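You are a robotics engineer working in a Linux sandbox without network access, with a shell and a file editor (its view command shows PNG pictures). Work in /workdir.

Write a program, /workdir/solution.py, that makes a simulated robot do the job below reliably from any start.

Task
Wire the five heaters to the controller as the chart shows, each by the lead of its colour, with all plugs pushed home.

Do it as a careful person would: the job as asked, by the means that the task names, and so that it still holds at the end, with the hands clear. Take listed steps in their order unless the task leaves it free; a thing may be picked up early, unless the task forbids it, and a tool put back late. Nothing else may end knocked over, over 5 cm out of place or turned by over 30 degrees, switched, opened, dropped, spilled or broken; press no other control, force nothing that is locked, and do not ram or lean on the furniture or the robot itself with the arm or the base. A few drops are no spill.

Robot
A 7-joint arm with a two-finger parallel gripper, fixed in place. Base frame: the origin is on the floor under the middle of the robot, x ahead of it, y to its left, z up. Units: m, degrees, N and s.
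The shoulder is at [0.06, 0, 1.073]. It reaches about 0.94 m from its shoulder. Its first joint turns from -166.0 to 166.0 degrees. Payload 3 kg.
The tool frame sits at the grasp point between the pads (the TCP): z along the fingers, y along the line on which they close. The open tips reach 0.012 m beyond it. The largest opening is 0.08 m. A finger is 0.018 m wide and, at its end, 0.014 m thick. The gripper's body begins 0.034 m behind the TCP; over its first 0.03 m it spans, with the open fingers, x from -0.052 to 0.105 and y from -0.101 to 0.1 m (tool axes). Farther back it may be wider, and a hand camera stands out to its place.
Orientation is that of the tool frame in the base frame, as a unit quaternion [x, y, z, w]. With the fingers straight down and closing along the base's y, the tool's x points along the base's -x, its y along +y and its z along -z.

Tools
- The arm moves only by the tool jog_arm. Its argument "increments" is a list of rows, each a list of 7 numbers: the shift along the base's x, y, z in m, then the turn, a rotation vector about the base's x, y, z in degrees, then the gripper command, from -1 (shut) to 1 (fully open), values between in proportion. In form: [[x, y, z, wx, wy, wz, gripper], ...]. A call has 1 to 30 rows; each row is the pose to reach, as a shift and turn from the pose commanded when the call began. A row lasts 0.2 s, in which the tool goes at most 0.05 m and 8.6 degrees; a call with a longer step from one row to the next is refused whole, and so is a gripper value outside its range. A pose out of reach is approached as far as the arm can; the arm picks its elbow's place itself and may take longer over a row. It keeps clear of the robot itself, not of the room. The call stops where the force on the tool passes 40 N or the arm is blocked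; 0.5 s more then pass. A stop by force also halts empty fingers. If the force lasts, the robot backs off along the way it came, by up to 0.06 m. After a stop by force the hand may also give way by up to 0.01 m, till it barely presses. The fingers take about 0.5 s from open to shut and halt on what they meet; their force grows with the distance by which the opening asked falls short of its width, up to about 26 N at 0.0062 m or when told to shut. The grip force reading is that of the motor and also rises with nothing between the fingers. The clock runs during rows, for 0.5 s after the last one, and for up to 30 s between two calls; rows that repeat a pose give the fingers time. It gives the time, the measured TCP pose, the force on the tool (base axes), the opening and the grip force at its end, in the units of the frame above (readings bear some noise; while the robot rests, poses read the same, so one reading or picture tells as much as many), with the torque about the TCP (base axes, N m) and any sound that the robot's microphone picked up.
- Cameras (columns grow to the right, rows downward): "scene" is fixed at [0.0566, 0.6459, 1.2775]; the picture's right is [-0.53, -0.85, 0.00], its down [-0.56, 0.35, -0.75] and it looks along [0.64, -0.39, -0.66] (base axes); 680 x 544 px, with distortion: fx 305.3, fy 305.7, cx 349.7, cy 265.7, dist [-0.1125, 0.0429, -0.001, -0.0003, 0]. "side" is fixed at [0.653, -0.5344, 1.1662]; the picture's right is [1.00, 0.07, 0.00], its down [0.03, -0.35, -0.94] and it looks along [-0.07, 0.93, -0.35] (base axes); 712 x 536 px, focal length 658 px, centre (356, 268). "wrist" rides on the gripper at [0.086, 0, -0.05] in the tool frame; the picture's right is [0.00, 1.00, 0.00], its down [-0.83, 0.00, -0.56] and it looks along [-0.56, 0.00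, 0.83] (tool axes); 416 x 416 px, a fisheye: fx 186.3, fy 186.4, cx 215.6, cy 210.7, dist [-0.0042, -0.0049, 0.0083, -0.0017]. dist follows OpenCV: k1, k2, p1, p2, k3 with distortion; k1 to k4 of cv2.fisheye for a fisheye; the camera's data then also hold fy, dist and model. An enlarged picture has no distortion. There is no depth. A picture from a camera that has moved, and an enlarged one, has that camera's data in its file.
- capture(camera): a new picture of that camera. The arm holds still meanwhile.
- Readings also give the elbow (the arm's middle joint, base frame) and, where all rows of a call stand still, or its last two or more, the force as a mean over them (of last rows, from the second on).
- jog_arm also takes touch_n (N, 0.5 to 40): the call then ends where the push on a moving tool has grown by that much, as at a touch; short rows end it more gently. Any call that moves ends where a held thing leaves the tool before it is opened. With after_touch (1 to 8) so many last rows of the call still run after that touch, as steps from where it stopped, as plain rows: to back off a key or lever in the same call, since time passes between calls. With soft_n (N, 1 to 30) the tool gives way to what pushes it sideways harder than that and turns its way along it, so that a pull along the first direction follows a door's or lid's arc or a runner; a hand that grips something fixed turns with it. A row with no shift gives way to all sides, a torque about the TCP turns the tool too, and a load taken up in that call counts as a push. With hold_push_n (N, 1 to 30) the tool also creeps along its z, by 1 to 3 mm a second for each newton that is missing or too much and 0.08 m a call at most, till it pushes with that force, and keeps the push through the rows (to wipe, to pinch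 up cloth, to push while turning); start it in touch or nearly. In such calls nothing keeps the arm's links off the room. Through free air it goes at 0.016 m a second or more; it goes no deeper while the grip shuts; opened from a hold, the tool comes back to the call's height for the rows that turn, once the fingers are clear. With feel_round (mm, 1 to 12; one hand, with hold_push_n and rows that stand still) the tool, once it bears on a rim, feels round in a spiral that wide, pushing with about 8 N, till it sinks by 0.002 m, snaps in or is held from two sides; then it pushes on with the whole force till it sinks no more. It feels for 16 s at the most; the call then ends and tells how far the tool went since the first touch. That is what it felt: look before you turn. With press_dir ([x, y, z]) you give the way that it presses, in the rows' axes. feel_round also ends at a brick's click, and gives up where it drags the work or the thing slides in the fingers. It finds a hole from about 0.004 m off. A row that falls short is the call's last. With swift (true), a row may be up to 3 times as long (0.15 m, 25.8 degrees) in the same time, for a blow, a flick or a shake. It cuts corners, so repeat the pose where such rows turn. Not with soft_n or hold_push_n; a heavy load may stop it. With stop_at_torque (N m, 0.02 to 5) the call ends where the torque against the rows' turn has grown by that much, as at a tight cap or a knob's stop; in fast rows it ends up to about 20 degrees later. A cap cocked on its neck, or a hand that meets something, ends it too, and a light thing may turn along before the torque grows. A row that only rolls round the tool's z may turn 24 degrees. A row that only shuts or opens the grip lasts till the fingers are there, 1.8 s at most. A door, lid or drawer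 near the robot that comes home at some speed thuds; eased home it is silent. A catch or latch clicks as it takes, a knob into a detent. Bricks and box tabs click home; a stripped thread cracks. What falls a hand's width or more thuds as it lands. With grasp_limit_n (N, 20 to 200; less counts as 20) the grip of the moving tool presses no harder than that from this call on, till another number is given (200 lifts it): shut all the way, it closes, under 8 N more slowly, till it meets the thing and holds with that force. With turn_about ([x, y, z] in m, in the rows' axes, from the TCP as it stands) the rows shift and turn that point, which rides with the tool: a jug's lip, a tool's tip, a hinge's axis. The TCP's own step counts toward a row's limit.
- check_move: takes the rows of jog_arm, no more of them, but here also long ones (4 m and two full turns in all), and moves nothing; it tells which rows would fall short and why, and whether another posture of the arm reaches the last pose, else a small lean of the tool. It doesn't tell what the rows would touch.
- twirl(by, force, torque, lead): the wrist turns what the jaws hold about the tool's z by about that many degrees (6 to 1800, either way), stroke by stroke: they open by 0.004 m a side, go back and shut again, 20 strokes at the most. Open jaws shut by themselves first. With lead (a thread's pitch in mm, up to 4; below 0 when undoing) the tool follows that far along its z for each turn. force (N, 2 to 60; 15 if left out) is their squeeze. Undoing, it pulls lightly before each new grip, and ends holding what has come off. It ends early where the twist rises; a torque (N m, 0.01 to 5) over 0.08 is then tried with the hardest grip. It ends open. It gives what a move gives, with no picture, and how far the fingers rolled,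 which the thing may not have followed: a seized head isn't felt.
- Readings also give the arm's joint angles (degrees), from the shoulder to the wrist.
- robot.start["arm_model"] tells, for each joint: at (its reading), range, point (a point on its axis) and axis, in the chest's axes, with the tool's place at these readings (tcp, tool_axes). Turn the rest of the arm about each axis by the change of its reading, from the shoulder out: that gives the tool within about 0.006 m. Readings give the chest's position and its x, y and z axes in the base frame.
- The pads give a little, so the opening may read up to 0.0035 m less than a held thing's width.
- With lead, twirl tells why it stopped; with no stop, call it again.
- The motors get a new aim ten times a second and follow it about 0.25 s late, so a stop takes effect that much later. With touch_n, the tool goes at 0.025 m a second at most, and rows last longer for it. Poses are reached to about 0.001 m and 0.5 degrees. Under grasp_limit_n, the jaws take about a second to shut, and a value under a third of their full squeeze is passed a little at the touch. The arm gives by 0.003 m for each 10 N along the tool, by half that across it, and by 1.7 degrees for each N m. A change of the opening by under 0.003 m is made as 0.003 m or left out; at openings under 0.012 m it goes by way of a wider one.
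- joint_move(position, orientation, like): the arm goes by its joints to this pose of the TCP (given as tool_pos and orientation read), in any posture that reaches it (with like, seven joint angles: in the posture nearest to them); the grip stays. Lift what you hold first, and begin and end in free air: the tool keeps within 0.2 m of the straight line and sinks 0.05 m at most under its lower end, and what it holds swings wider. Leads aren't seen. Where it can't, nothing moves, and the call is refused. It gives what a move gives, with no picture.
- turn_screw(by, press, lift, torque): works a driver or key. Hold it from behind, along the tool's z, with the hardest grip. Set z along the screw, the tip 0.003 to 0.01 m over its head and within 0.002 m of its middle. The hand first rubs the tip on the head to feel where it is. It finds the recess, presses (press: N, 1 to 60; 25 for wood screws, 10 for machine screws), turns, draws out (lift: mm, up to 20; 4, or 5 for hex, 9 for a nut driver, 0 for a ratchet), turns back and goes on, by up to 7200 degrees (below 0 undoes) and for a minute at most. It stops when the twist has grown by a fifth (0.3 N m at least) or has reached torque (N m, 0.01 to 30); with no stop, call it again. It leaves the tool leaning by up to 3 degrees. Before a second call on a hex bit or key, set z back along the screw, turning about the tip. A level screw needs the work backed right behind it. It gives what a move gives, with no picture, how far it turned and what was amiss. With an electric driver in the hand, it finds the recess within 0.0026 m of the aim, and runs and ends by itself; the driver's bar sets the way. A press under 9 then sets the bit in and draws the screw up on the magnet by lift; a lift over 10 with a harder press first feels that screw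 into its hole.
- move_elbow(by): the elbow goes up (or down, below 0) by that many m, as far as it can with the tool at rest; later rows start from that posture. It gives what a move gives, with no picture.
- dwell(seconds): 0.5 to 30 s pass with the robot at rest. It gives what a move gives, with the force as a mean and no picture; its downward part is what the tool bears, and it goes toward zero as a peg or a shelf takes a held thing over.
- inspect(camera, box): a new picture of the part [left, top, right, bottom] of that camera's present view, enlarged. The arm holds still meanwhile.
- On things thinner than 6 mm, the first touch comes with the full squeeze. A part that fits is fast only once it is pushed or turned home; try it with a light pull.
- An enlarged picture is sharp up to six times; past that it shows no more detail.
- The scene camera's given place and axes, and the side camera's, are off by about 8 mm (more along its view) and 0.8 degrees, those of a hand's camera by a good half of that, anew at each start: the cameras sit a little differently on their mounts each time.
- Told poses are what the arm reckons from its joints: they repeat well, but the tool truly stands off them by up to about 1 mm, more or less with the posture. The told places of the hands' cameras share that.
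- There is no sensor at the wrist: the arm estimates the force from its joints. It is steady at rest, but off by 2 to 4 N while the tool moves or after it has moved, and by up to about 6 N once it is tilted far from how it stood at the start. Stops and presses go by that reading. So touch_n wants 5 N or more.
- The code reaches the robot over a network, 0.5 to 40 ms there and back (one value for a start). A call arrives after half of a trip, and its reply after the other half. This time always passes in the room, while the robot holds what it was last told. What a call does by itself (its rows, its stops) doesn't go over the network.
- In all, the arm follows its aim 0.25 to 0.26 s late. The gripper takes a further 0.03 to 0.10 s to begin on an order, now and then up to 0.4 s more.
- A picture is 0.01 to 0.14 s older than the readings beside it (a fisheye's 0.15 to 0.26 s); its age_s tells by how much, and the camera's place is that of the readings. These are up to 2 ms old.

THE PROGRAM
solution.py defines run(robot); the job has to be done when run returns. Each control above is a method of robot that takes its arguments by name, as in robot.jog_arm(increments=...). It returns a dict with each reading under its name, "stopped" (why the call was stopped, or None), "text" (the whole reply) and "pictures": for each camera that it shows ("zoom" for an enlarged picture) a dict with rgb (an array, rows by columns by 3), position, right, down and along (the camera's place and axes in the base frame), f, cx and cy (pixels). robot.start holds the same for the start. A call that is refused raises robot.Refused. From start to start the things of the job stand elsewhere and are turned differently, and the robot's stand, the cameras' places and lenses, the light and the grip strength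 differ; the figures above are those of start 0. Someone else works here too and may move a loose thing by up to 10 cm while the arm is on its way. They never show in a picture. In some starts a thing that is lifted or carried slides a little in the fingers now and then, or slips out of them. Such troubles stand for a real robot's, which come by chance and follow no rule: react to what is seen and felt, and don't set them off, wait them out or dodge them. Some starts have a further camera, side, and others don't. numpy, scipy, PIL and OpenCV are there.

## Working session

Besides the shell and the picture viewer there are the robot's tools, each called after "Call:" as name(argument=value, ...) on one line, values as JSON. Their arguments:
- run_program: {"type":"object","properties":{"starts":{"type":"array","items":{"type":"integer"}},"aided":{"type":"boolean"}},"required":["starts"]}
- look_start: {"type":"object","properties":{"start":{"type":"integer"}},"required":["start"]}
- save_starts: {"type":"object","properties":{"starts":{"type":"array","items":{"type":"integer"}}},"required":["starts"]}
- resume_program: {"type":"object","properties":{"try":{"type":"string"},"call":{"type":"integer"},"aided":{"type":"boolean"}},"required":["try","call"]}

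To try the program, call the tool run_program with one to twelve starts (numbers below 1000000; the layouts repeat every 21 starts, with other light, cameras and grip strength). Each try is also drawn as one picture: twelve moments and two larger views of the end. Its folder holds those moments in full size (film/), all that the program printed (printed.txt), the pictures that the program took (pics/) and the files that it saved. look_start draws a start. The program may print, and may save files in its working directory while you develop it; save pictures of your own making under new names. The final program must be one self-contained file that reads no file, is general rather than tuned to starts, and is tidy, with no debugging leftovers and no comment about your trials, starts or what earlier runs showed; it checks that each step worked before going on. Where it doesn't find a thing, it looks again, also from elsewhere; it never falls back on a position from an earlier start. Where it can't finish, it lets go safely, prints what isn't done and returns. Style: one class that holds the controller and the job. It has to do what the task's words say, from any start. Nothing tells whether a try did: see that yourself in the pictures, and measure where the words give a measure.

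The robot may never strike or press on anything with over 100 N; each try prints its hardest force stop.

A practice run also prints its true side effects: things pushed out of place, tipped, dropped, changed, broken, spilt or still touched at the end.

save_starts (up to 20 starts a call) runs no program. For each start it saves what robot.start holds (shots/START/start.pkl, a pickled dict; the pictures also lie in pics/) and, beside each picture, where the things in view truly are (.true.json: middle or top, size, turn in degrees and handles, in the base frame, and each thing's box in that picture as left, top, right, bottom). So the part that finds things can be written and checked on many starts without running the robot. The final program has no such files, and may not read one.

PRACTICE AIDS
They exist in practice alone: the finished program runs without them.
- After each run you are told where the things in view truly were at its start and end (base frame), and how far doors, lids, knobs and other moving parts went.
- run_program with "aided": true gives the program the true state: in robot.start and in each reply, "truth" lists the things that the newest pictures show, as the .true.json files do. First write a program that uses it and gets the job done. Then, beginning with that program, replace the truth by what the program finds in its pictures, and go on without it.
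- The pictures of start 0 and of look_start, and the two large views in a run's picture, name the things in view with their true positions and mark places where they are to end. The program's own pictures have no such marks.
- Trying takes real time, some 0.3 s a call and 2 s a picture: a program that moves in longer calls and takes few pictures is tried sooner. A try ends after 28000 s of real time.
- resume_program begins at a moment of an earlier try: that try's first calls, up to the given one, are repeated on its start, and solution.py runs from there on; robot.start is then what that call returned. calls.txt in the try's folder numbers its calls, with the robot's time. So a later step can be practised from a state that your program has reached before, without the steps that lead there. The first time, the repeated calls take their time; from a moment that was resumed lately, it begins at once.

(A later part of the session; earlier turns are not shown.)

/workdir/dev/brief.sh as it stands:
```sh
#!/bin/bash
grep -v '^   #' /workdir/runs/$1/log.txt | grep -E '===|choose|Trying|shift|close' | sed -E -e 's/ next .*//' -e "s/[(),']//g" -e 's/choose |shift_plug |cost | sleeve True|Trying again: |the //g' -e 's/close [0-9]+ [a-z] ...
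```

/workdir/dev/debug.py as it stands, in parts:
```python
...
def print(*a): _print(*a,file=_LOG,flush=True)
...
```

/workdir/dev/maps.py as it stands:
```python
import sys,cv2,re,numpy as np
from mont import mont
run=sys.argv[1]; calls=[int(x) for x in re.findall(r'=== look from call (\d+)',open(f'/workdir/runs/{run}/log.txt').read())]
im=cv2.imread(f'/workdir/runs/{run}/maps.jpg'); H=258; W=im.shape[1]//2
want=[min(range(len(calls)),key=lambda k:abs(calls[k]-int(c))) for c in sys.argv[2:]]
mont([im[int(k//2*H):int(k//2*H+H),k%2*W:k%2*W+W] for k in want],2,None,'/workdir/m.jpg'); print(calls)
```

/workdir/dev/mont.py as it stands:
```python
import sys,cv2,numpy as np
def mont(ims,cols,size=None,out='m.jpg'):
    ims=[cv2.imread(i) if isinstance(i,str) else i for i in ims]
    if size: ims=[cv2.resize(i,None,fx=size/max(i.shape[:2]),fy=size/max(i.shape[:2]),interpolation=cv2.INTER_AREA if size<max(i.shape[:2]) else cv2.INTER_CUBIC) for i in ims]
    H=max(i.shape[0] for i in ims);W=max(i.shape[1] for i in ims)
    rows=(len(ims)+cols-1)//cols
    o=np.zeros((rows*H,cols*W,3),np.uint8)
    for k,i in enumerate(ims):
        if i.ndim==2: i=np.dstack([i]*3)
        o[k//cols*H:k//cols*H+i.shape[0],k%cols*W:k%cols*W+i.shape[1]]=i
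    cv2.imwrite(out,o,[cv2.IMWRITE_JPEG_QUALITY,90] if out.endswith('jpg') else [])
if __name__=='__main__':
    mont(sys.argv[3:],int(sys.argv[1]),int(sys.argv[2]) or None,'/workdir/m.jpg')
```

Call:
run_program(starts=[0,70,66], aided=true)

```text
start 0: the program ran to its end; ended at 3081 s after 1659 calls; force stops 13, the hardest at 40 N; side effects: none; picture: runs/031_start0/film.png
truly, at the start (base frame, m): red lead middle [0.465, 0.365, 0.733]; red plug middle [0.253, 0.568, 0.737], turned -134.0 degrees; red plug middle [0.68, 0.164, 0.737], turned 47.0 degrees; yellow lead middle [0.551, 0.434, 0.733]; yellow plug middle [0.318, 0.611, 0.737], turned -128.0 degrees; yellow plug middle [0.795, 0.272, 0.737], turned 52.0 degrees; blue lead middle [0.554, 0.222, 0.733]; blue plug middle [0.34, 0.424, 0.737], turned 48.0 degrees; blue plug middle [0.768, 0.021, 0.737], turned 49.0 degrees; green lead middle [0.656, 0.336, 0.733]; green plug middle [0.455, 0.547, 0.737], turned 51.0 degrees; green plug middle [0.862, 0.131, 0.737], turned -136.0 degrees; black lead middle [0.585, 0.289, 0.733]; black plug middle [0.371, 0.491, 0.737], turned -134.0 degrees; black plug middle [0.801, 0.09, 0.737], turned 47.0 degrees
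truly, at the end (base frame, m): red lead middle [0.613, 0.161, 0.671]; red plug middle [0.588, 0.111, 0.426], turned -2.0 degrees; red plug middle [0.736, 0.343, 0.76], turned 135.0 degrees; yellow lead middle [0.566, 0.363, 0.74]; yellow plug middle [0.513, 0.577, 0.766], turned -45.0 degrees; yellow plug middle [0.783, 0.308, 0.76], turned 137.0 degrees; blue lead middle [0.524, 0.349, 0.745]; blue plug middle [0.549, 0.542, 0.766], turned -43.0 degrees; blue plug middle [0.701, 0.39, 0.76], turned -53.0 degrees; green lead middle [0.636, 0.303, 0.741]; green plug middle [0.584, 0.506, 0.766], turned -44.0 degrees; green plug middle [0.865, 0.225, 0.76], turned -45.0 degrees; black lead middle [0.619, 0.274, 0.743]; black plug middle [0.619, 0.471, 0.766], turned -43.0 degrees; black plug middle [0.824, 0.267, 0.76], turned -45.0 degrees
on way', '563:C-red0', '569:lead was caught or lost on way', '582:C-red0', '600:C-red0', '606:lead was caught or lost on way', '666:C-red0', '684:C-red0', '702:C-red0', '706:arm was stopped in row 1: force o', '722:C-red0', '727:fingers did not take hold', '738:C-red0', '743:fingers did not take hold', '753:C-red0', '758:fingers did not take hold', '768:C-red0', '786:C-red0', '791:fingers did not take hold', '801:C-red0', '805:arm was stopped in row 1: force o', '819:C-red0', '838:C-red0', '843:fingers did not take hold', '854:C-red0', '860:lead was caught or lost on way', '874:C-red0', '892:C-red0', '898:lead was caught or lost on way', '912:C-red0', '918:fingers did not take hold', '928:C-red0', '933:fingers did not take hold', '945:C-red0', '964:C-red0', '968:arm was stopped in row 1: force o', '980:C-red0', '985:fingers did not take hold', '995:C-red0', '999:arm was stopped in row 1: force o', '1014:C-red0', '1018:arm was stopped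 in row 1: force ', '1034:C-red0', '1054:C-red0', '1059:fingers did not take hold', '1071:C-red0', '1075:arm was stopped in row 1: force ', '1088:C-red0', '1106:C-red0', '1111:fingers did not take hold', '1121:C-red0', '1127:fingers did not take hold', '1137:C-red0', '1155:C-red0', '1161:fingers did not take hold', '1173:C-red0', '1177:arm was stopped in row 1: force ', '1192:C-red0', '1197:fingers did not take hold', '1208:C-red0', '1215:lead was caught or lost on way', '1229:C-red0', '1247:C-red0', '1254:lead was caught or lost on way', '1267:C-red0', '1285:C-red0', '1290:fingers did not take hold', '1300:C-red0', '1306:fingers did not take hold', '1316:C-red0', '1322:lead was caught or lost on way', '1335:C-red0', '1339:arm was stopped in row 1: force ', '1355:C-red0', '1361:lead was caught or lost on way', '1376:C-red0', '1381:fingers did not take hold', '1392:C-red0', '1410:C-red0', '1415:lead was caught or lost on way', '1429:C-red0', '1433:arm was stopped in row 1: force ', '1447:C-red0', '1451:arm was stopped in row 1: force ', '1467:C-red0', '1471:arm was stopped in row 1: force ', '1487:C-red0', '1492:fingers did not take hold', '1503:C-red0', '1521:C-red0', '1527:lead was caught or lost on way', '1540:C-red0', '1542:something is under fingers', '1552:C-red0', '1558:lead was caught or lost on way', '1573:C-red0', '1580:lead was caught or lost on way', '1595:C-red0', '1615:C-red0', '1621:fingers did not take hold', '1633:C-red0', '1637:arm was stopped in row 1: force ', '1652:C-red0', '1657:fingers did not take hold']

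start 70: the program ran to its end; ended at 3351 s after 1753 calls; force stops 14, the hardest at 46 N; side effects: none; picture: runs/031_start70/film.png
truly, at the start (base frame, m): red lead middle [0.458, 0.347, 0.733]; red plug middle [0.256, 0.56, 0.737], turned -137.0 degrees; red plug middle [0.682, 0.162, 0.737], turned 61.0 degrees; yellow lead middle [0.557, 0.427, 0.733]; yellow plug middle [0.353, 0.638, 0.737], turned -137.0 degrees; yellow plug middle [0.774, 0.229, 0.737], turned 58.0 degrees; blue lead middle [0.456, 0.291, 0.733]; blue plug middle [0.253, 0.5, 0.737], turned -129.0 degrees; blue plug middle [0.659, 0.079, 0.737], turned 44.0 degrees; green lead middle [0.619, 0.323, 0.733]; green plug middle [0.398, 0.517, 0.737], turned 49.0 degrees; green plug middle [0.838, 0.126, 0.737], turned -132.0 degrees; black lead middle [0.536, 0.237, 0.733]; black plug middle [0.31, 0.423, 0.738], turned -113.0 degrees; black plug middle [0.756, 0.044, 0.737], turned 50.0 degrees; scrap tray middle [0.071, 0.646, 0.745], turned -45.0 degrees
truly, at the end (base frame, m): red lead middle [0.597, 0.11, 0.683]; red plug middle [0.56, 0.056, 0.448], turned 1.0 degrees; red plug middle [0.702, 0.308, 0.76], turned -45.0 degrees; yellow lead middle [0.537, 0.33, 0.753]; yellow plug middle [0.478, 0.542, 0.766], turned -44.0 degrees; yellow plug middle [0.738, 0.262, 0.76], turned -45.0 degrees; blue lead middle [0.481, 0.323, 0.743]; blue plug middle [0.513, 0.506, 0.766], turned -6.0 degrees; blue plug middle [0.665, 0.354, 0.76], turned 137.0 degrees; green lead middle [0.603, 0.251, 0.741]; green plug middle [0.549, 0.471, 0.766], turned -44.0 degrees; green plug middle [0.829, 0.19, 0.76], turned -45.0 degrees; black lead middle [0.6, 0.227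, 0.751]; black plug middle [0.584, 0.436, 0.766], turned -45.0 degrees; black plug middle [0.787, 0.231, 0.76], turned -46.0 degrees; blue sample cup middle [0.889, -0.136, 0.758], turned -45.0 degrees
ke hold', '542:C-red0', '560:C-red0', '580:C-red0', '587:lead was caught or lost on way', '601:C-red0', '622:C-red0', '629:lead was caught or lost on way', '644:C-red0', '649:lead was caught or lost on way', '664:C-red0', '685:C-red0', '689:arm was stopped in row 1: force o', '705:C-red0', '712:lead was caught or lost on way', '727:C-red0', '733:lead was caught or lost on way', '748:C-red0', '768:C-red0', '772:arm was stopped in row 1: force o', '788:C-red0', '792:arm was stopped in row 1: force o', '808:C-red0', '828:C-red0', '848:C-red0', '869:C-red0', '889:C-red0', '909:C-red0', '913:arm was stopped in row 1: force o', '927:C-red0', '933:lead was caught or lost on way', '959:C-red0', '966:lead was caught or lost on way', '987:C-red0', '993:fingers did not take hold', '1005:C-red0', '1011:fingers did not take hold', '1023:C-red0', '1028:fingers did not take hold', '1039:C-red0', '1045:fingers did not take hold', '1057:C-red0', '1077:C-red0', '1097:C-red0', '1102:arm was stopped in row 1: force ', '1114:C-red0', '1121:lead was caught or lost on way', '1136:C-red0', '1156:C-red0', '1176:C-red0', '1187:arm was stopped in row 14: force', '1189:arm was stopped in row 4: force ', '1201:C-red0', '1207:lead was caught or lost on way', '1222:C-red0', '1229:lead was caught or lost on way', '1244:C-red0', '1249:fingers did not take hold', '1261:C-red0', '1280:C-red0', '1287:lead was caught or lost on way', '1303:C-red0', '1310:lead was caught or lost on way', '1324:C-red0', '1330:lead was caught or lost on way', '1346:C-red0', '1366:C-red0', '1372:lead was caught or lost on way',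 '1387:C-red0', '1394:lead was caught or lost on way', '1409:C-red0', '1415:lead was caught or lost on way', '1430:C-red0', '1434:arm was stopped in row 1: force ', '1450:C-red0', '1454:arm was stopped in row 1: force ', '1470:C-red0', '1474:arm was stopped in row 1: force ', '1495:C-red0', '1514:C-red0', '1518:arm was stopped in row 1: force ', '1534:C-red0', '1538:arm was stopped in row 1: force ', '1552:C-red0', '1557:fingers did not take hold', '1569:C-red0', '1573:arm was stopped in row 1: force ', '1589:C-red0', '1594:fingers did not take hold', '1606:C-red0', '1626:C-red0', '1632:fingers did not take hold', '1644:C-red0', '1650:lead was caught or lost on way', '1665:C-red0', '1671:lead was caught or lost on way', '1686:C-red0', '1692:lead was caught or lost on way', '1707:C-red0', '1709:something is under fingers', '1721:C-red0', '1741:C-red0', '1748:lead was caught or lost on way']

start 66: the program ran to its end; ended at 1752 s after 971 calls; force stops 6, the hardest at 40 N; side effects: none; picture: runs/031_start66/film.png
truly, at the start (base frame, m): red lead middle [0.464, 0.341, 0.733]; red plug middle [0.253, 0.546, 0.737], turned -134.0 degrees; red plug middle [0.677, 0.138, 0.737], turned 47.0 degrees; yellow lead middle [0.583, 0.372, 0.733]; yellow plug middle [0.376, 0.581, 0.737], turned -136.0 degrees; yellow plug middle [0.79, 0.163, 0.737], turned 59.0 degrees; blue lead middle [0.505, 0.257, 0.733]; blue plug middle [0.293, 0.461, 0.737], turned 47.0 degrees; blue plug middle [0.718, 0.054, 0.737], turned 49.0 degrees; green lead middle [0.602, 0.446, 0.733]; green plug middle [0.391, 0.651, 0.737], turned 46.0 degrees; green plug middle [0.811, 0.24, 0.737], turned -135.0 degrees; black lead middle [0.633, 0.283, 0.733];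 black plug middle [0.411, 0.476, 0.737], turned -131.0 degrees; black plug middle [0.856, 0.092, 0.737], turned 50.0 degrees
truly, at the end (base frame, m): red lead middle [0.546, 0.454, 0.772]; red plug middle [0.478, 0.612, 0.766], turned 135.0 degrees; red plug middle [0.74, 0.347, 0.76], turned 136.0 degrees; yellow lead middle [0.57, 0.354, 0.741]; yellow plug middle [0.513, 0.577, 0.766], turned -44.0 degrees; yellow plug middle [0.783, 0.307, 0.76], turned -45.0 degrees; blue lead middle [0.563, 0.343, 0.75]; blue plug middle [0.549, 0.542, 0.766], turned 30.0 degrees; blue plug middle [0.701, 0.389, 0.76], turned 136.0 degrees; green lead middle [0.634, 0.301, 0.743]; green plug middle [0.584, 0.506, 0.766], turned -43.0 degrees; green plug middle [0.865, 0.226, 0.76], turned -45.0 degrees; black lead middle [0.636, 0.282, 0.745]; black plug middle [0.619, 0.471, 0.766], turned -44.0 degrees; black plug middle [0.824, 0.266, 0.76], turned -45.0 degrees
pulled ('black', 0) [ 0.1008 -0.069   0.0439] True
pulled ('yellow', 1) [ 0.3314 -0.0328  0.039 ] False
hung ('red', 0)
real 2161 cpu 93 seated 10 ['193:L-gre0', '244:L-gre1', '266:L-yel1', '440:L-yel0', '490:C-red0', '510:C-red0', '528:C-red0', '548:C-red0', '567:C-red0', '572:fingers did not take hold', '582:C-red0', '587:fingers did not take hold', '597:C-red0', '601:arm was stopped in row 1: force o', '617:C-red0', '623:fingers did not take hold', '634:C-red0', '640:lead was caught or lost on way', '653:C-red0', '671:C-red0', '675:arm was stopped in row 1: force o', '687:C-red0', '691:arm was stopped in row 1: force o', '705:C-red0', '725:C-red0', '731:lead was caught or lost on way', '745:C-red0', '752:lead was caught or lost on way', '765:C-red0', '770:arm was stopped in row 1: force o', '782:C-red0', '788:fingers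 did not take hold', '799:C-red0', '806:lead was caught or lost on way', '819:C-red0', '837:C-red0', '841:arm was stopped in row 1: force o', '857:C-red0', '861:arm was stopped in row 1: force o', '877:red plug is not where it was seen', '891:L-red0']
```

```bash
cd /workdir && grep -h -E '^home' runs/031_start66/log.txt | cut -c1-110 | tail -22; python - <<'EOF'
import re,glob,numpy as np
D=[]
for f in sorted(glob.glob('/workdir/runs/02[4-9]_*/log.txt')):
    rows={0:[],1:[]}
    for l in open(f):
        m=re.match(r'home \d+ (\w+) at \[([^\]]*)\].* (\S+)$',l)
        if m: s=float(m[2].split()[0]); rows[s>150].append((s,float(m[3]),m[1]))
    for k,r in rows.items():
        if len(r)==5:
            r.sort(); v=np.array([x[1] for x in r]); D.append(np.r_[k,np.median(v),v-np.median(v)])
        elif r: print(f,k,r)
D=np.array(D); np.set_printoptions(precision=2,suppress=True)
for k in(0,1): d=D[D[:,0]==k]; print(k,'median',d[:,1].mean(),d[:,1].std(),d[:,1].min(),d[:,1].max(),'rel mean',d[:,2:].mean(0),'sd',d[:,2:].std(0),'min',d[:,2:].min(0))
EOF
python dev/maps.py 031_start0 470 490 510 530 563 600 684 722 | tail -1 | cut -c1-300; dev/brief.sh 031_start0 | sed -n '15,32p'
```

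```text
home 149 black at [ 99.8 -30.2  35.8] yaw 0.0 pitch 0.0 sup [0.12] sleeve False -14.1
home 151 black at [ 99.8 -30.6  35.8] yaw -0.0 pitch -0.0 sup [0.08] sleeve False -14.5
home 931 black at [388.9 -14.8  30. ] yaw 0.0 pitch -0.0 sup [0.65] sleeve True 1.0
home 932 blue at [215.1 -15.4  29.9] yaw 0.3 pitch 0.0 sup [0.8] sleeve True 0.4
home 933 green at [446.5 -15.   30.1] yaw -0.0 pitch 0.0 sup [0.75] sleeve True 0.7
home 934 red at [272.9 -16.9  29.9] yaw -0.0 pitch -0.0 sup [0.89] sleeve True -1.2
home 935 yellow at [331.3 -29.8  30.1] yaw 0.4 pitch -0.0 sup [0.88] sleeve True -14.0
home 954 red at [-99.4 -15.4  35.7] yaw 0.7 pitch -0.0 sup [0.83] sleeve True 0.6
home 955 yellow at [-50.  -15.5  35.7] yaw -0.0 pitch -0.0 sup [0.88] sleeve True 0.5
home 956 black at [100.  -15.2  35.8] yaw 0.0 pitch -0.0 sup [0.7] sleeve True 0.8
home 957 blue at [  0.1 -15.4  35.7] yaw 0.0 pitch -0.0 sup [0.9] sleeve True 0.6
home 958 green at [ 49.9 -15.2  35.7] yaw -0.0 pitch -0.0 sup [0.86] sleeve True 0.8
home 960 black at [388.6 -15.2  30. ] yaw 0.0 pitch -0.0 sup [0.67] sleeve True 0.6
home 961 blue at [215.1 -15.7  29.9] yaw 0.3 pitch 0.0 sup [0.8] sleeve True 0.1
home 962 green at [446.4 -15.4  30.1] yaw -0.0 pitch 0.0 sup [0.73] sleeve True 0.3
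home 963 red at [272.8 -17.2  29.9] yaw -0.0 pitch -0.0 sup [0.9] sleeve True -1.5
home 964 yellow at [331.2 -15.6  30.1] yaw 0.7 pitch -0.0 sup [0.9] sleeve True 0.2
home 966 red at [-99.6 -15.2  35.7] yaw 0.8 pitch -0.0 sup [0.83] sleeve True 0.7
home 967 yellow at [-50.  -15.4  35.7] yaw -0.0 pitch -0.0 sup [0.88] sleeve True 0.5
home 968 black at [ 99.8 -15.1  35.8] yaw 0.0 pitch -0.0 sup [0.7] sleeve True 1.0
home 969 blue at [ -0.1 -15.3  35.7] yaw 0.0 pitch -0.0 sup [0.9] sleeve True 0.7
home 970 green at [ 49.8 -15.2  35.7] yaw -0.0 pitch -0.0 sup [0.83] sleeve True 0.9
/workdir/runs/028_start82/log.txt 0 [(-50.4, 1.1, 'yellow'), (98.9, 1.0, 'black'), (-100.1, 0.9, 'red'), (-0.6, 1.1, 'blue'), (49.3, 1.4, 'green'), (-50.2, 0.9, 'yellow'), (98.9, 1.1, 'black'), (-100.1, 0.8, 'red'), (-0.6, 1.0, 'blue'), (49.3, 1.2, 'green')]
/workdir/runs/028_start82/log.txt 1 [(388.8, -4.6, 'black'), (272.7, 0.5, 'red'), (330.8, 0.5, 'yellow'), (215.0, 0.5, 'blue'), (446.7, 0.3, 'green'), (389.2, 0.7, 'black'), (273.0, 0.4, 'red'), (330.8, 0.5, 'yellow'), (215.1, 0.5, 'blue'), (446.6, 0.4, 'green')]
0 median 0.8733333333333334 0.3043389922803554 0.2 1.9 rel mean [ 0.02  0.03 -0.01 -0.01  0.  ] sd [0.27 0.15 0.06 0.14 0.18] min [-0.6 -0.3 -0.2 -0.5 -0.3]
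1 median 0.3633333333333334 0.4686742531391665 -0.5 1.9 rel mean [ 0.06 -0.01 -0.08 -0.05  0.02] sd [0.2  0.37 0.31 0.15 0.24] min [-0.3 -1.3 -1.1 -0.4 -0.6]
[37, 70, 98, 122, 144, 193, 223, 243, 272, 313, 343, 372, 394, 423, 445, 476, 496, 514, 534, 554, 573, 591, 626, 656, 675, 693, 711, 728, 744, 759, 777, 792, 810, 828, 844, 864, 883, 903, 919, 934, 954, 971, 986, 1004, 1023, 1043, 1060, 1078, 1097, 1112, 1128, 1146, 1162, 1182, 1198, 1219, 1238, 125
445 | plug_in green 1 barrel 0.12 |  [ 490.3 -135.4 7.5] yaw -112.3 pitch -0.0 sup [0.81 0.94] 
476 | red 0 cable 6.69 | -> [108 -215 7] 84 
496 | red 0 cable 6.24 | -> [95 -215 7] 69 
514 | red 0 cable 7.52 | -> [106 -205 7] 76 
534 | red 0 cable 5.19 | -> [-30 -215 7] -121 | lead was caught or lost on way. 
554 | red 0 cable 6.66 | -> [-24 -215 7] -122 | lead was caught or lost on way. 
573 | red 0 cable 8.19 | -> [127 -215 7] 86 
591 | red 0 cable 9.22 | -> [330 -215 7] 114 | lead was caught or lost on way. 
626 | plug_in red 1 barrel 0.36 |  [ 243.8 -124.8 7.5] yaw 5.3 pitch -0.0 sup [0.82 0.92] 
656 | red 0 cable 3.43 | -> [331 -215 7] 115 
675 | red 0 cable 3.44 | -> [374 -215 7] -113 
693 | red 0 cable 3.6 | -> [403 -215 7] -84 | arm was stopped in row 1: force on tool passed its limit at 40 N readings are from after s 
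711 | red 0 cable 3.99 | -> [506 -215 7] 132 | fingers did not take hold. 
728 | red 0 cable 4.37 | -> [310 -215 7] -131 | fingers did not take hold. 
744 | red 0 cable 5.1 | -> [302 -215 7] -133 | fingers did not take hold. 
759 | red 0 cable 5.6 | -> [405 -215 7] -84 
777 | red 0 cable 5.9 | -> [494 -215 7] 130 | fingers did not take hold. 
792 | red 0 cable 6.38 | -> [476 -215 7] 137 | arm was stopped in row 1: force on tool passed its limit at 40 N readings are from after s 
```

View /workdir/m.jpg

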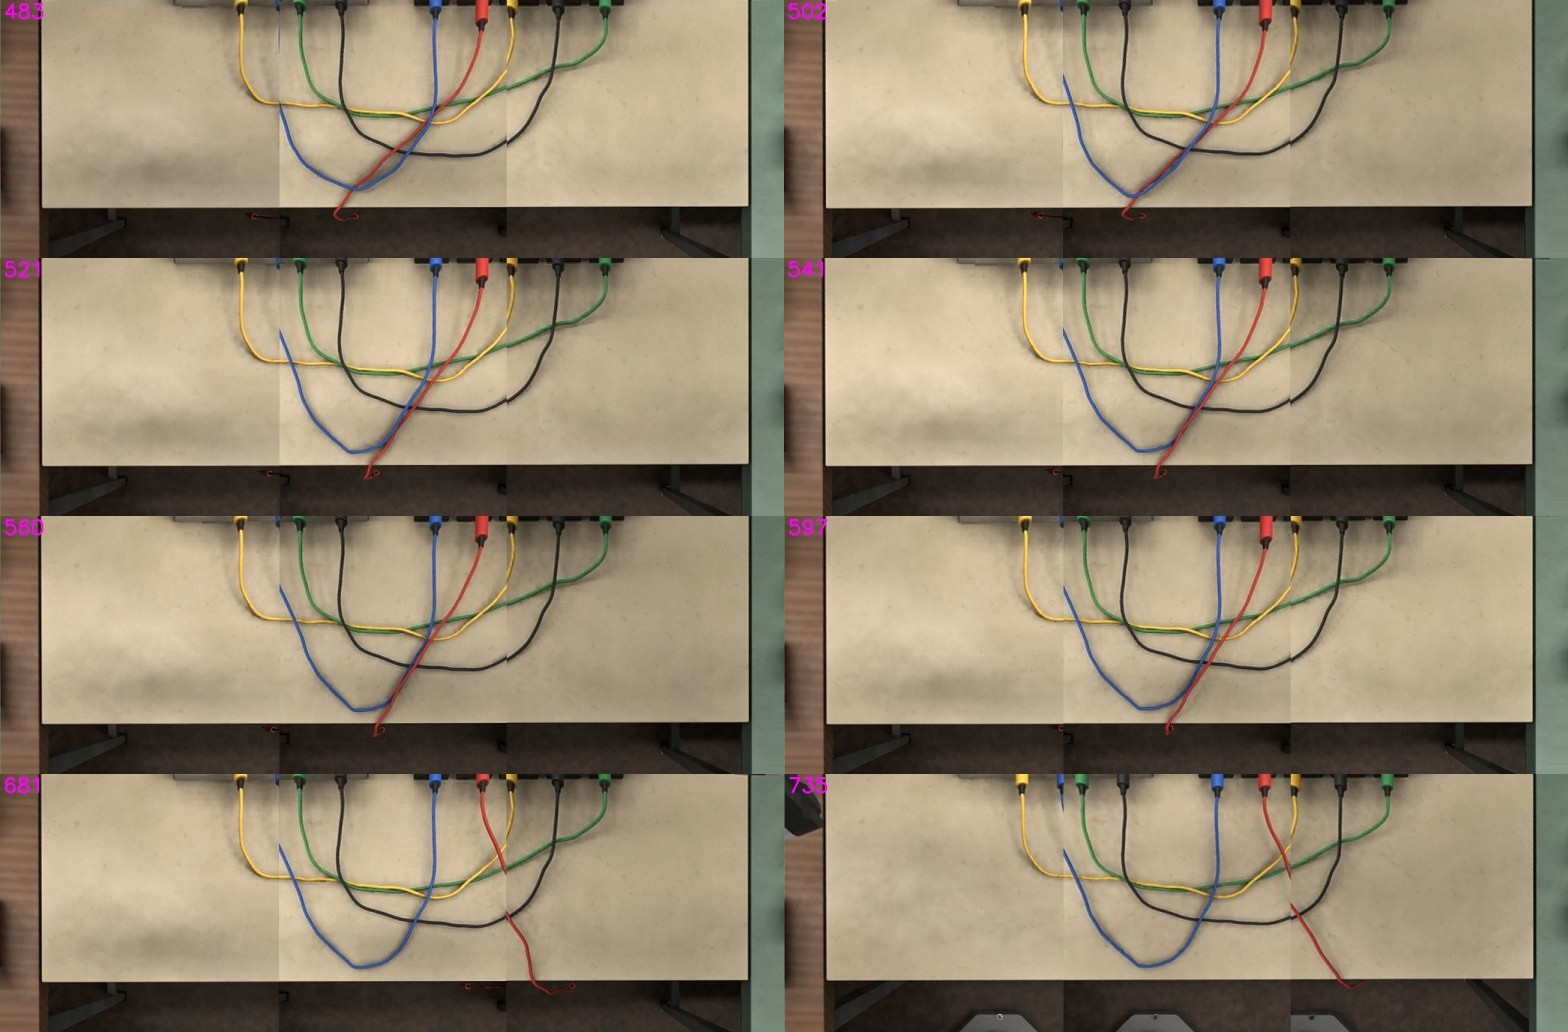

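```bash
cd /workdir && sed -n '/=== look from call 693/,/=== look from call 728/p' runs/031_start0/log.txt | cut -c1-200; grep -B1 -A1 "held thing left" runs/02[4-9]*/log.txt | cut -c1-210 | head -30
```

```text
=== look from call 693 seated 9
   #694 t1256.5 d[147.0, -1.5, 157.0] w[-8, 2, -67]  p[465.7, -193.4, 234.1] F[1, 0, 0] g0.08 q[15, 35, -10, 84, 0, 68, -38] ['heard: thud', 'stops so far: 1, the hardest at 40 N']
   #696 t1259.3 d[-302.6, 0.7, 0.4] w[0, 0, 0]  p[163.1, -192.6, 234.7] F[1, 1, 0] g0.08 q[33, 12, -1, 117, -2, 58, -12] ['stops so far: 1, the hardest at 40 N']
   #698 t1262.0 d[-303.0, -0.2, -0.2] w[0, 0, 0]  p[-140.1, -192.7, 234.5] F[0, 0, 0] g0.08 q[54, 15, 9, 114, 0, 59, 18] ['stops so far: 1, the hardest at 40 N']
plugs 
choose shift_plug red 0 cable cost 3.6 next [('red', 0)]
   #701 t1266.0 d[508.3, -0.0, 0.0] w[0, 0, 0]  p[368.6, -192.5, 234.7] F[1, -1, 2] g0.08 q[22, 25, -8, 99, 0, 63, -30] ['stops so far: 1, the hardest at 40 N']
   #702 t1267.9 d[-0.4, -66.1, -147.1] w[7, -4, 36]  p[368.4, -258.8, 87.6] F[0, -1, 0] g0.08 q[12, 28, -2, 121, 1, 30, -71] ['stops so far: 1, the hardest at 40 N']
shift 702 red0 [403, -307, 8] -144 cable 3.6 -> red0 [403, -215, 7] -84
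   #703 t1270.2 d[-0.2, 0.2, -51.0] w[0, 0, 0]  p[368.2, -258.7, 37.0] F[1, 1, 1] g0.0198 q[11, 35, -1, 119, 1, 26, -71] ['stops so far: 1, the hardest at 40 N']
   #704 t1271.9 d[0.0, 0.1, -22.4] w[0, 0, 0] {'touch_n': 6} p[368.0, -258.4, 14.3] F[0, 1, 1] g0.0198 q[11, 38, 0, 118, 1, 24, -72] ['stops so far: 1, the hardest at 40 N']
   #705 t1273.3 d[0.2, -0.3, -3.7] w[0, 0, 0] {'touch_n': 6} p[368.8, -258.7, 11.4] F[1, 0, 2] g0.0198 q[11, 39, -1, 118, 1, 23, -71] ['stops so far: 1, the hardest at 40 N']
   #706 t1274.0 d[0.0, 0.0, 0.0] w[0, 0, 0]  p[368.5, -259.1, 11.4] F[1, 0, 0] g0.0139 q[11, 39, -1, 118, 1, 24, -71] ['stops so far: 2, the hardest at 40 N', 'stopped in row 1: the force on the tool 
Trying again: the arm was stopped in row 1: the force on the tool passed its limit at 40 N (the readings are from after the stop); the commanded pose is now the measured one.
   #707 t1277.2 d[0.0, 0.0, 66.6] w[0, 0, 0] {'touch_n': 14} p[368.0, -258.2, 78.3] F[0, 3, -2] g0.0031 q[11, 30, -1, 120, 1, 30, -71] ['stops so far: 2, the hardest at 40 N']
   #708 t1277.9 d[0.8, -0.5, 0.0] w[0, 0, 0] {'touch_n': 14} p[368.3, -258.7, 78.6] F[-1, 3, -2] g0.0031 q[11, 29, -1, 121, 0, 30, -70] ['stops so far: 2, the hardest at 40 N']
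   #709 t1282.2 d[0.0, 0.0, -67.2] w[0, 0, 0] {'touch_n': 6} p[368.8, -259.3, 11.3] F[0, 0, 1] g0.0031 q[10, 38, 0, 118, 0, 23, -70] ['stops so far: 2, the hardest at 40 N', "stopped in row 17: the fo
   #710 t1283.6 d[0.0, 0.0, 0.0] w[0, 0, 0]  p[368.8, -259.3, 11.3] F[0, 0, 1] g0.0201 q[10, 38, 0, 118, 0, 23, -70] ['stops so far: 2, the hardest at 40 N']
   #711 t1290.1 d[0.0, 0.0, 148.7] w[0, 0, 0] {'touch_n': 9} p[368.4, -259.4, 160.0] F[1, -1, 0] g0.0201 q[10, 19, 0, 122, 0, 39, -70] ['stops so far: 2, the hardest at 40 N']
=== look from call 711 seated 9
   #712 t1292.0 d[97.6, 66.6, 74.5] w[-7, 4, -35]  p[466.1, -192.6, 234.8] F[1, 0, 0] g0.08 q[13, 35, -7, 83, -1, 69, -37] ['stops so far: 2, the hardest at 40 N']
   #714 t1294.8 d[-303.0, -0.2, -0.3] w[0, 0, 0]  p[163.1, -193.1, 234.4] F[1, 0, 0] g0.08 q[30, 12, 2, 117, -2, 58, -11] ['stops so far: 2, the hardest at 40 N']
   #716 t1297.5 d[-303.0, 0.4, 0.1] w[0, 0, 0]  p[-139.7, -193.2, 234.4] F[0, 1, 0] g0.08 q[51, 15, 12, 114, -1, 58, 19] ['stops so far: 2, the hardest at 40 N']
unwind 718 [58.7, 14.7, 3.9, 114.0, 1.7, 59.0, 16.8] [-0.1388 -0.1926  0.2341] 1298.5
plugs 
choose shift_plug red 0 cable cost 3.99 next [('red', 0)]
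   #720 t1302.4 d[494.4, -0.0, 0.0] w[0, 0, 0]  p[354.5, -193.2, 234.1] F[0, -1, 1] g0.08 q[28, 24, -15, 101, 2, 63, -31] ['stops so far: 2, the hardest at 40 N']
unwind 721 [15.6, 23.3, 0.0, 101.2, -4.3, 62.6, -26.8] [ 0.3541 -0.1931  0.2347] 1303.6
   #722 t1305.5 d[1.4, -39.0, -147.1] w[7, -4, 30]  p[355.7, -232.7, 86.4] F[1, 0, 1] g0.08 q[7, 30, 6, 117, -5, 33, -59] ['stops so far: 2, the hardest at 40 N']
shift 722 red0 [406, -305, 8] -144 cable 3.99 -> red0 [506, -215, 7] 132
   #723 t1307.2 d[-0.1, 0.6, -49.8] w[0, 0, 0]  p[355.9, -231.1, 37.3] F[0, 0, 1] g0.0201 q[8, 37, 5, 115, -6, 28, -58] ['stops so far: 2, the hardest at 40 N']
   #724 t1308.9 d[-0.3, -1.0, -22.7] w[0, 0, 0] {'touch_n': 6} p[355.8, -232.5, 14.5] F[1, 0, 2] g0.0201 q[8, 40, 4, 115, -7, 25, -58] ['stops so far: 2, the hardest at 40 N']
   #725 t1310.3 d[-0.2, 0.4, -3.9] w[0, 0, 0] {'touch_n': 6} p[355.2, -232.0, 11.2] F[0, 0, 2] g0.0201 q[8, 40, 4, 114, -7, 26, -58] ['stops so far: 2, the hardest at 40 N']
   #726 t1311.6 d[0.0, 0.0, 0.0] w[0, 0, 0]  p[355.7, -232.0, 11.2] F[1, -1, 3] g0.0 q[8, 40, 4, 114, -7, 26, -58] ['stops so far: 2, the hardest at 40 N']
   #727 t1312.9 d[0.0, 0.0, 0.0] w[0, 0, 0]  p[355.1, -232.3, 11.1] F[1, -1, 3] g0.0201 q[8, 40, 4, 114, -7, 26, -58] ['stops so far: 2, the hardest at 40 N']
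Trying again: the fingers did not take hold.
   #728 t1319.4 d[0.0, 0.0, 148.9] w[0, 0, 0] {'touch_n': 9} p[355.2, -232.5, 159.0] F[1, 0, 0] g0.0201 q[5, 22, 7, 118, -4, 41, -60] ['stops so far: 2, the hardest at 40 N']
=== look from call 728 seated 9
runs/024_start4/log.txt-   #313 t588.6 d[0.0, 0.0, 0.0] w[0, 0, 0]  p[389.0, -41.2, 25.0] F[1, -1, -1] g0.031 q[136, -85, -112, 97, -97, 52, 30] 
runs/024_start4/log.txt:   #314 t590.8 d[0.0, 0.0, 53.0] w[0, 0, 0] {'touch_n': 14} p[388.1, -41.5, 71.0] F[0, 0, -1] g0.0 q[134, -81, -108, 100, -94, 55, 30] ['stopped in row 3: the held thing left the tool; t
runs/024_start4/log.txt-Trying again: the lead was caught or lost on the way.
--
runs/024_start4/log.txt-   #680 t1350.3 d[-0.1, -66.4, 0.0] w[0, 0, 0] {'touch_n': 14} p[501.2, -136.7, 77.2] F[0, 0, -1] g0.031 q[127, -79, -108, 93, -78, 67, -18] 
runs/024_start4/log.txt:   #681 t1352.5 d[0.0, 0.0, -52.6] w[0, 0, 0] {'touch_n': 6} p[501.3, -136.2, 43.9] F[1, 0, 0] g0.0209 q[128, -81, -110, 92, -80, 65, -18] ['stopped in row 10: the held thing left the to
runs/024_start4/log.txt-   #682 t1354.0 d[0.0, 0.0, 0.0] w[0, 0, 0]  p[501.2, -136.1, 44.0] F[1, 0, 0] g0.0423 q[128, -81, -110, 92, -80, 65, -18] 
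--
runs/026_start40/log.txt-   #469 t834.6 d[0.0, 0.0, 0.0] w[0, 0, 0]  p[512.0, -28.8, 27.0] F[-1, -1, 3] g0.0308 q[-6, 65, 18, 67, -18, 47, -33] 
runs/026_start40/log.txt:   #470 t835.9 d[0.0, 0.0, 51.0] w[0, 0, 0] {'touch_n': 14} p[512.2, -28.9, 49.8] F[-1, -1, -2] g0.0 q[-6, 62, 18, 68, -17, 48, -33] ['stopped in row 2: the held thing left the tool; th
runs/026_start40/log.txt-Trying again: the lead was caught or lost on the way.
--
runs/027_start55/log.txt-   #615 t1042.0 d[0.0, 0.0, 0.0] w[0, 0, 0]  p[384.8, -48.0, 22.8] F[-4, -1, 0] g0.0308 q[7, 57, 16, 89, 20, 17, -65] 
runs/027_start55/log.txt:   #616 t1043.6 d[0.0, 0.0, 55.2] w[0, 0, 0] {'touch_n': 14} p[385.1, -47.0, 53.5] F[-2, 1, -1] g0.0 q[7, 53, 16, 91, 20, 19, -64] ['stopped in row 2: the held thing left the tool; the 
runs/027_start55/log.txt-Trying again: the lead was caught or lost on the way.
--
runs/027_start55/log.txt-   #634 t1071.0 d[0.0, 0.0, 0.0] w[0, 0, 0]  p[383.6, -50.6, 24.4] F[-2, 0, 0] g0.0308 q[17, 56, 4, 86, 16, 24, -50] 
runs/027_start55/log.txt:   #635 t1072.8 d[0.0, 0.0, 53.6] w[0, 0, 0] {'touch_n': 14} p[383.3, -50.1, 54.9] F[-2, 1, 0] g0.0 q[19, 52, 3, 88, 18, 26, -50] ['stopped in row 2: the held thing left the tool; the c
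runs/027_start55/log.txt-Trying again: the lead was caught or lost on the way.
--
runs/027_start55/log.txt-   #652 t1099.5 d[0.0, 0.0, 0.0] w[0, 0, 0]  p[382.4, -49.9, 25.2] F[-2, -1, 0] g0.0308 q[17, 56, 6, 86, 14, 24, -46] 
runs/027_start55/log.txt:   #653 t1101.1 d[0.0, 0.0, 52.8] w[0, 0, 0] {'touch_n': 14} p[381.9, -49.5, 53.3] F[0, 0, 0] g0.0 q[17, 52, 5, 88, 13, 25, -45] ['stopped in row 2: the held thing left the tool; the co
runs/027_start55/log.txt-Trying again: the lead was caught or lost on the way.
```

```bash
cd /workdir && python - <<'EOF'
import re,glob,numpy as np
out=[]
for f in sorted(glob.glob('/workdir/runs/02[4-9]_*/log.txt')):
    first=None; m=0; miss=0; seated=0
    for l in open(f):
        if l.startswith('=== look'): seated=int(l.split()[-1])
        if l.startswith('plugs'):
            P=[(float(x[1].split(',')[1]),x[0],float(x[1].split(',')[0])) for x in re.findall(r'([a-z]+\d) \[([^\]]*)\]',l)]
            miss+= len(P)+seated<10
            if not P: continue
            if first is None: first=min(P)[0]
            m=min(m,min(P)[0])
    out.append((m,first,f.split('/')[-2],miss))
print(sorted(out)[:12]); print('looks with unseen plugs',[(o[2],o[3]) for o in out if o[3]])
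for f in sorted(glob.glob('/workdir/runs/02[4-9]_*/log.txt')):
    rows={0:[],1:[]}
    for l in open(f):
        m=re.match(r'home \d+ (\w+) at \[([^\]]*)\].* (\S+)$',l)
        if m: s=float(m[2].split()[0]); rows[s>150].append((s,float(m[3]),m[1]))
    for k,r in rows.items():
        v=np.array([x[1] for x in sorted(r)])
        if len(r)==5 and (v-np.median(v)).min()<-0.55: print(f.split('/')[-2],k,v)
EOF
grep -A14 'home 58[0-9] green\|home 59[0-9] green' runs/028_start82/log.txt | head -5 | cut -c1-100; awk '/-4.6$/{p=1} p&&n++<22' runs/028_start82/log.txt | cut -c1-170
```

```text
[(-276.0, -276.0, '027_start51', 0), (-247.0, -235.0, '027_start47', 0), (-245.0, -245.0, '026_start33', 0), (-245.0, -244.0, '024_start3', 0), (-244.0, -244.0, '028_start66', 0), (-243.0, -243.0, '026_start38', 0), (-242.0, -242.0, '026_start31', 0), (-242.0, -242.0, '028_start73', 0), (-242.0, -241.0, '027_start56', 0), (-241.0, -241.0, '024_start1', 0), (-241.0, -241.0, '028_start64', 0), (-240.0, -238.0, '026_start25', 0)]
looks with unseen plugs [('024_start4', 2), ('026_start37', 3), ('026_start40', 1), ('027_start55', 2), ('028_start82', 1)]
026_start40 0 [0.3 0.8 0.9 1.1 1.5]
026_start40 1 [-0.4 -0.3 -1.4 -0.   0.5]
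027_start47 1 [ 0.8  0.5  0.6  0.5 -0.1]
027_start51 1 [ 0.5  1.1 -1.1 -0.  -0.2]
027_start55 1 [ 0.6 -0.3  0.4  0.4  0.4]
028_start70 1 [ 0.4 -1.   0.3  0.2  0.3]
home 575 black at [388.8 -19.5  30. ] yaw 0.0 pitch -0.0 sup [0.66] sleeve True -4.6
home 576 red at [272.7 -14.5  29.9] yaw 0.0 pitch 0.0 sup [0.9] sleeve True 0.5
home 577 yellow at [330.8 -14.5  30.1] yaw 0.0 pitch -0.0 sup [0.9] sleeve True 0.5
home 578 blue at [215.  -14.6  29.9] yaw 0.5 pitch -0.0 sup [0.83] sleeve True 0.5
home 579 green at [446.7 -14.7  30.1] yaw -0.0 pitch -0.0 sup [0.81] sleeve True 0.3
   #580 t1040.9 d[57.8, 7.2, -85.4] w[20, -20, 0]  p[389.0, -42.6, 88.6] F[0, -1, -2] g0.0276 q[16, 39, 0, 106, 39, 18, -65] 
   #581 t1042.2 d[-0.2, 20.0, -26.1] w[0, 0, 0]  p[388.3, -23.0, 62.0] F[0, 0, -1] g0.0276 q[17, 45, -1, 101, 40, 18, -65] 
   #582 t1043.8 d[0.5, 0.4, -19.5] w[0, 0, 0] {'touch_n': 6} p[389.5, -21.4, 42.8] F[0, -1, 0] g0.0276 q[16, 48, 0, 99, 41, 17, -66] 
   #583 t1045.3 d[-0.7, -1.1, -4.3] w[0, 0, 0] {'touch_n': 6} p[388.1, -23.1, 38.1] F[0, -1, -1] g0.0276 q[16, 48, 0, 99, 41, 16, -67] 
   #584 t1046.6 d[0.0, 0.0, 0.0] w[0, 0, 0]  p[388.5, -23.2, 38.2] F[0, -1, 0] g0.0139 q[16, 48, 1, 99, 41, 16, -67] 
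   #585 t1049.6 d[-0.0, 18.2, 0.0] w[0, 0, 0] {'touch_n': 26, 'soft_n': 3} p[389.0, -17.3, 37.9] F[0, 1, -1] g0.0139 q[16, 48, 1, 98, 40, 17, -66] ["stopped in row 13: th
push 585 -17.3 False
   #586 t1050.9 d[0.0, 0.0, 0.0] w[0, 0, 0]  p[389.0, -17.4, 37.9] F[0, -1, -1] g0.0218 q[16, 49, 1, 98, 40, 17, -66] 
   #587 t1052.2 d[0.0, -12.6, 0.0] w[0, 0, 0] {'touch_n': 8} p[389.2, -29.3, 37.9] F[0, 0, -1] g0.0218 q[15, 47, 2, 100, 41, 16, -68] 
   #588 t1053.6 d[0.0, 0.0, 0.0] w[0, 0, 0]  p[389.0, -29.3, 37.9] F[0, 0, -1] g0.0137 q[15, 47, 2, 100, 41, 16, -68] 
   #589 t1056.7 d[0.0, 24.3, 0.0] w[0, 0, 0] {'touch_n': 30, 'soft_n': 3} p[389.5, -23.3, 38.1] F[0, 0, -1] g0.0139 q[13, 48, 3, 99, 41, 17, -70] ["stopped in row 14: the
push 589 -23.3 False
   #590 t1058.0 d[0.0, 0.0, 0.0] w[0, 0, 0]  p[389.6, -23.3, 38.1] F[0, -1, -1] g0.0218 q[13, 48, 3, 99, 41, 17, -70] 
   #591 t1059.0 d[0.0, -6.7, 0.0] w[0, 0, 0] {'touch_n': 8} p[390.0, -29.8, 37.7] F[0, 0, -2] g0.0218 q[12, 47, 4, 100, 41, 16, -71] 
   #592 t1060.3 d[0.0, 0.0, 0.0] w[0, 0, 0]  p[389.9, -29.7, 37.7] F[0, 0, -2] g0.0138 q[12, 47, 4, 100, 41, 16, -70] 
   #593 t1064.3 d[0.0, 24.7, 0.0] w[0, 0, 0] {'touch_n': 34, 'soft_n': 3} p[389.5, -15.3, 38.0] F[0, -21, -1] g0.0142 q[13, 49, 3, 97, 40, 17, -69] 
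push 593 -15.3 False
```

```bash
cd /workdir; ls dev; cat dev/build.sh; wc dev/p1_head.py dev/p1b_chart.py dev/p1c_plugs.py dev/p2_arm.py
```

```text
ba1.py
base.py
bm.py
brief.sh
bs.py
build.sh
c1.py
c2.py
cal0.pkl
cl.py
cov.py
debug.py
e1.py
e2.py
ev.py
exp_2.py
exp_3.py
exp_4.py
exp_5.py
exp_6.py
exp_7.py
exp_lw.py
fitshow.py
geo.py
h2.py
h3.py
h4.py
he.py
hv.py
kin.py
lg.py
lw.py
maps.py
mkheld.py
mkset.py
mont.py
off.py
p1_head.py
p1b_chart.py
p1c_plugs.py
p1c_v2.py
p2_arm.py
p2_arm_v1.py
p2_arm_v2.py
p2_arm_v3.py
p2_arm_v4.py
r1.py
replay.py
resume.py
s1.py
st.py
st2.py
sv.py
sv2.py
t1.py
t2.py
t3.py
t4.py
t5.py
t6.py
t7.py
x1.py
x2.py
x3.py
x4.py
x5.py
x6.py
x7.py
x8.py
#!/bin/bash
# build.sh [run call]: development build, optionally carrying the state of an earlier try at a call
cd /workdir
cat dev/p1_head.py dev/p1b_chart.py dev/p1c_plugs.py dev/p2_arm.py dev/fitshow.py dev/debug.py > solution.py
if [ -n "$1" ]; then python -c "
import pickle
print('STATE=',repr(pickle.load(open('runs/$1/log.pkl','rb'))['states'][$2]))" >> solution.py; fi
python -m pyflakes solution.py 2>/dev/null | head; python -c "compile(open('solution.py').read(),'s','exec')"
  286  1614 12573 dev/p1_head.py
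   84   481  4204 dev/p1b_chart.py
  204  1403 11011 dev/p1c_plugs.py
  808  5002 44942 dev/p2_arm.py
 1382  8500 72730 total
```

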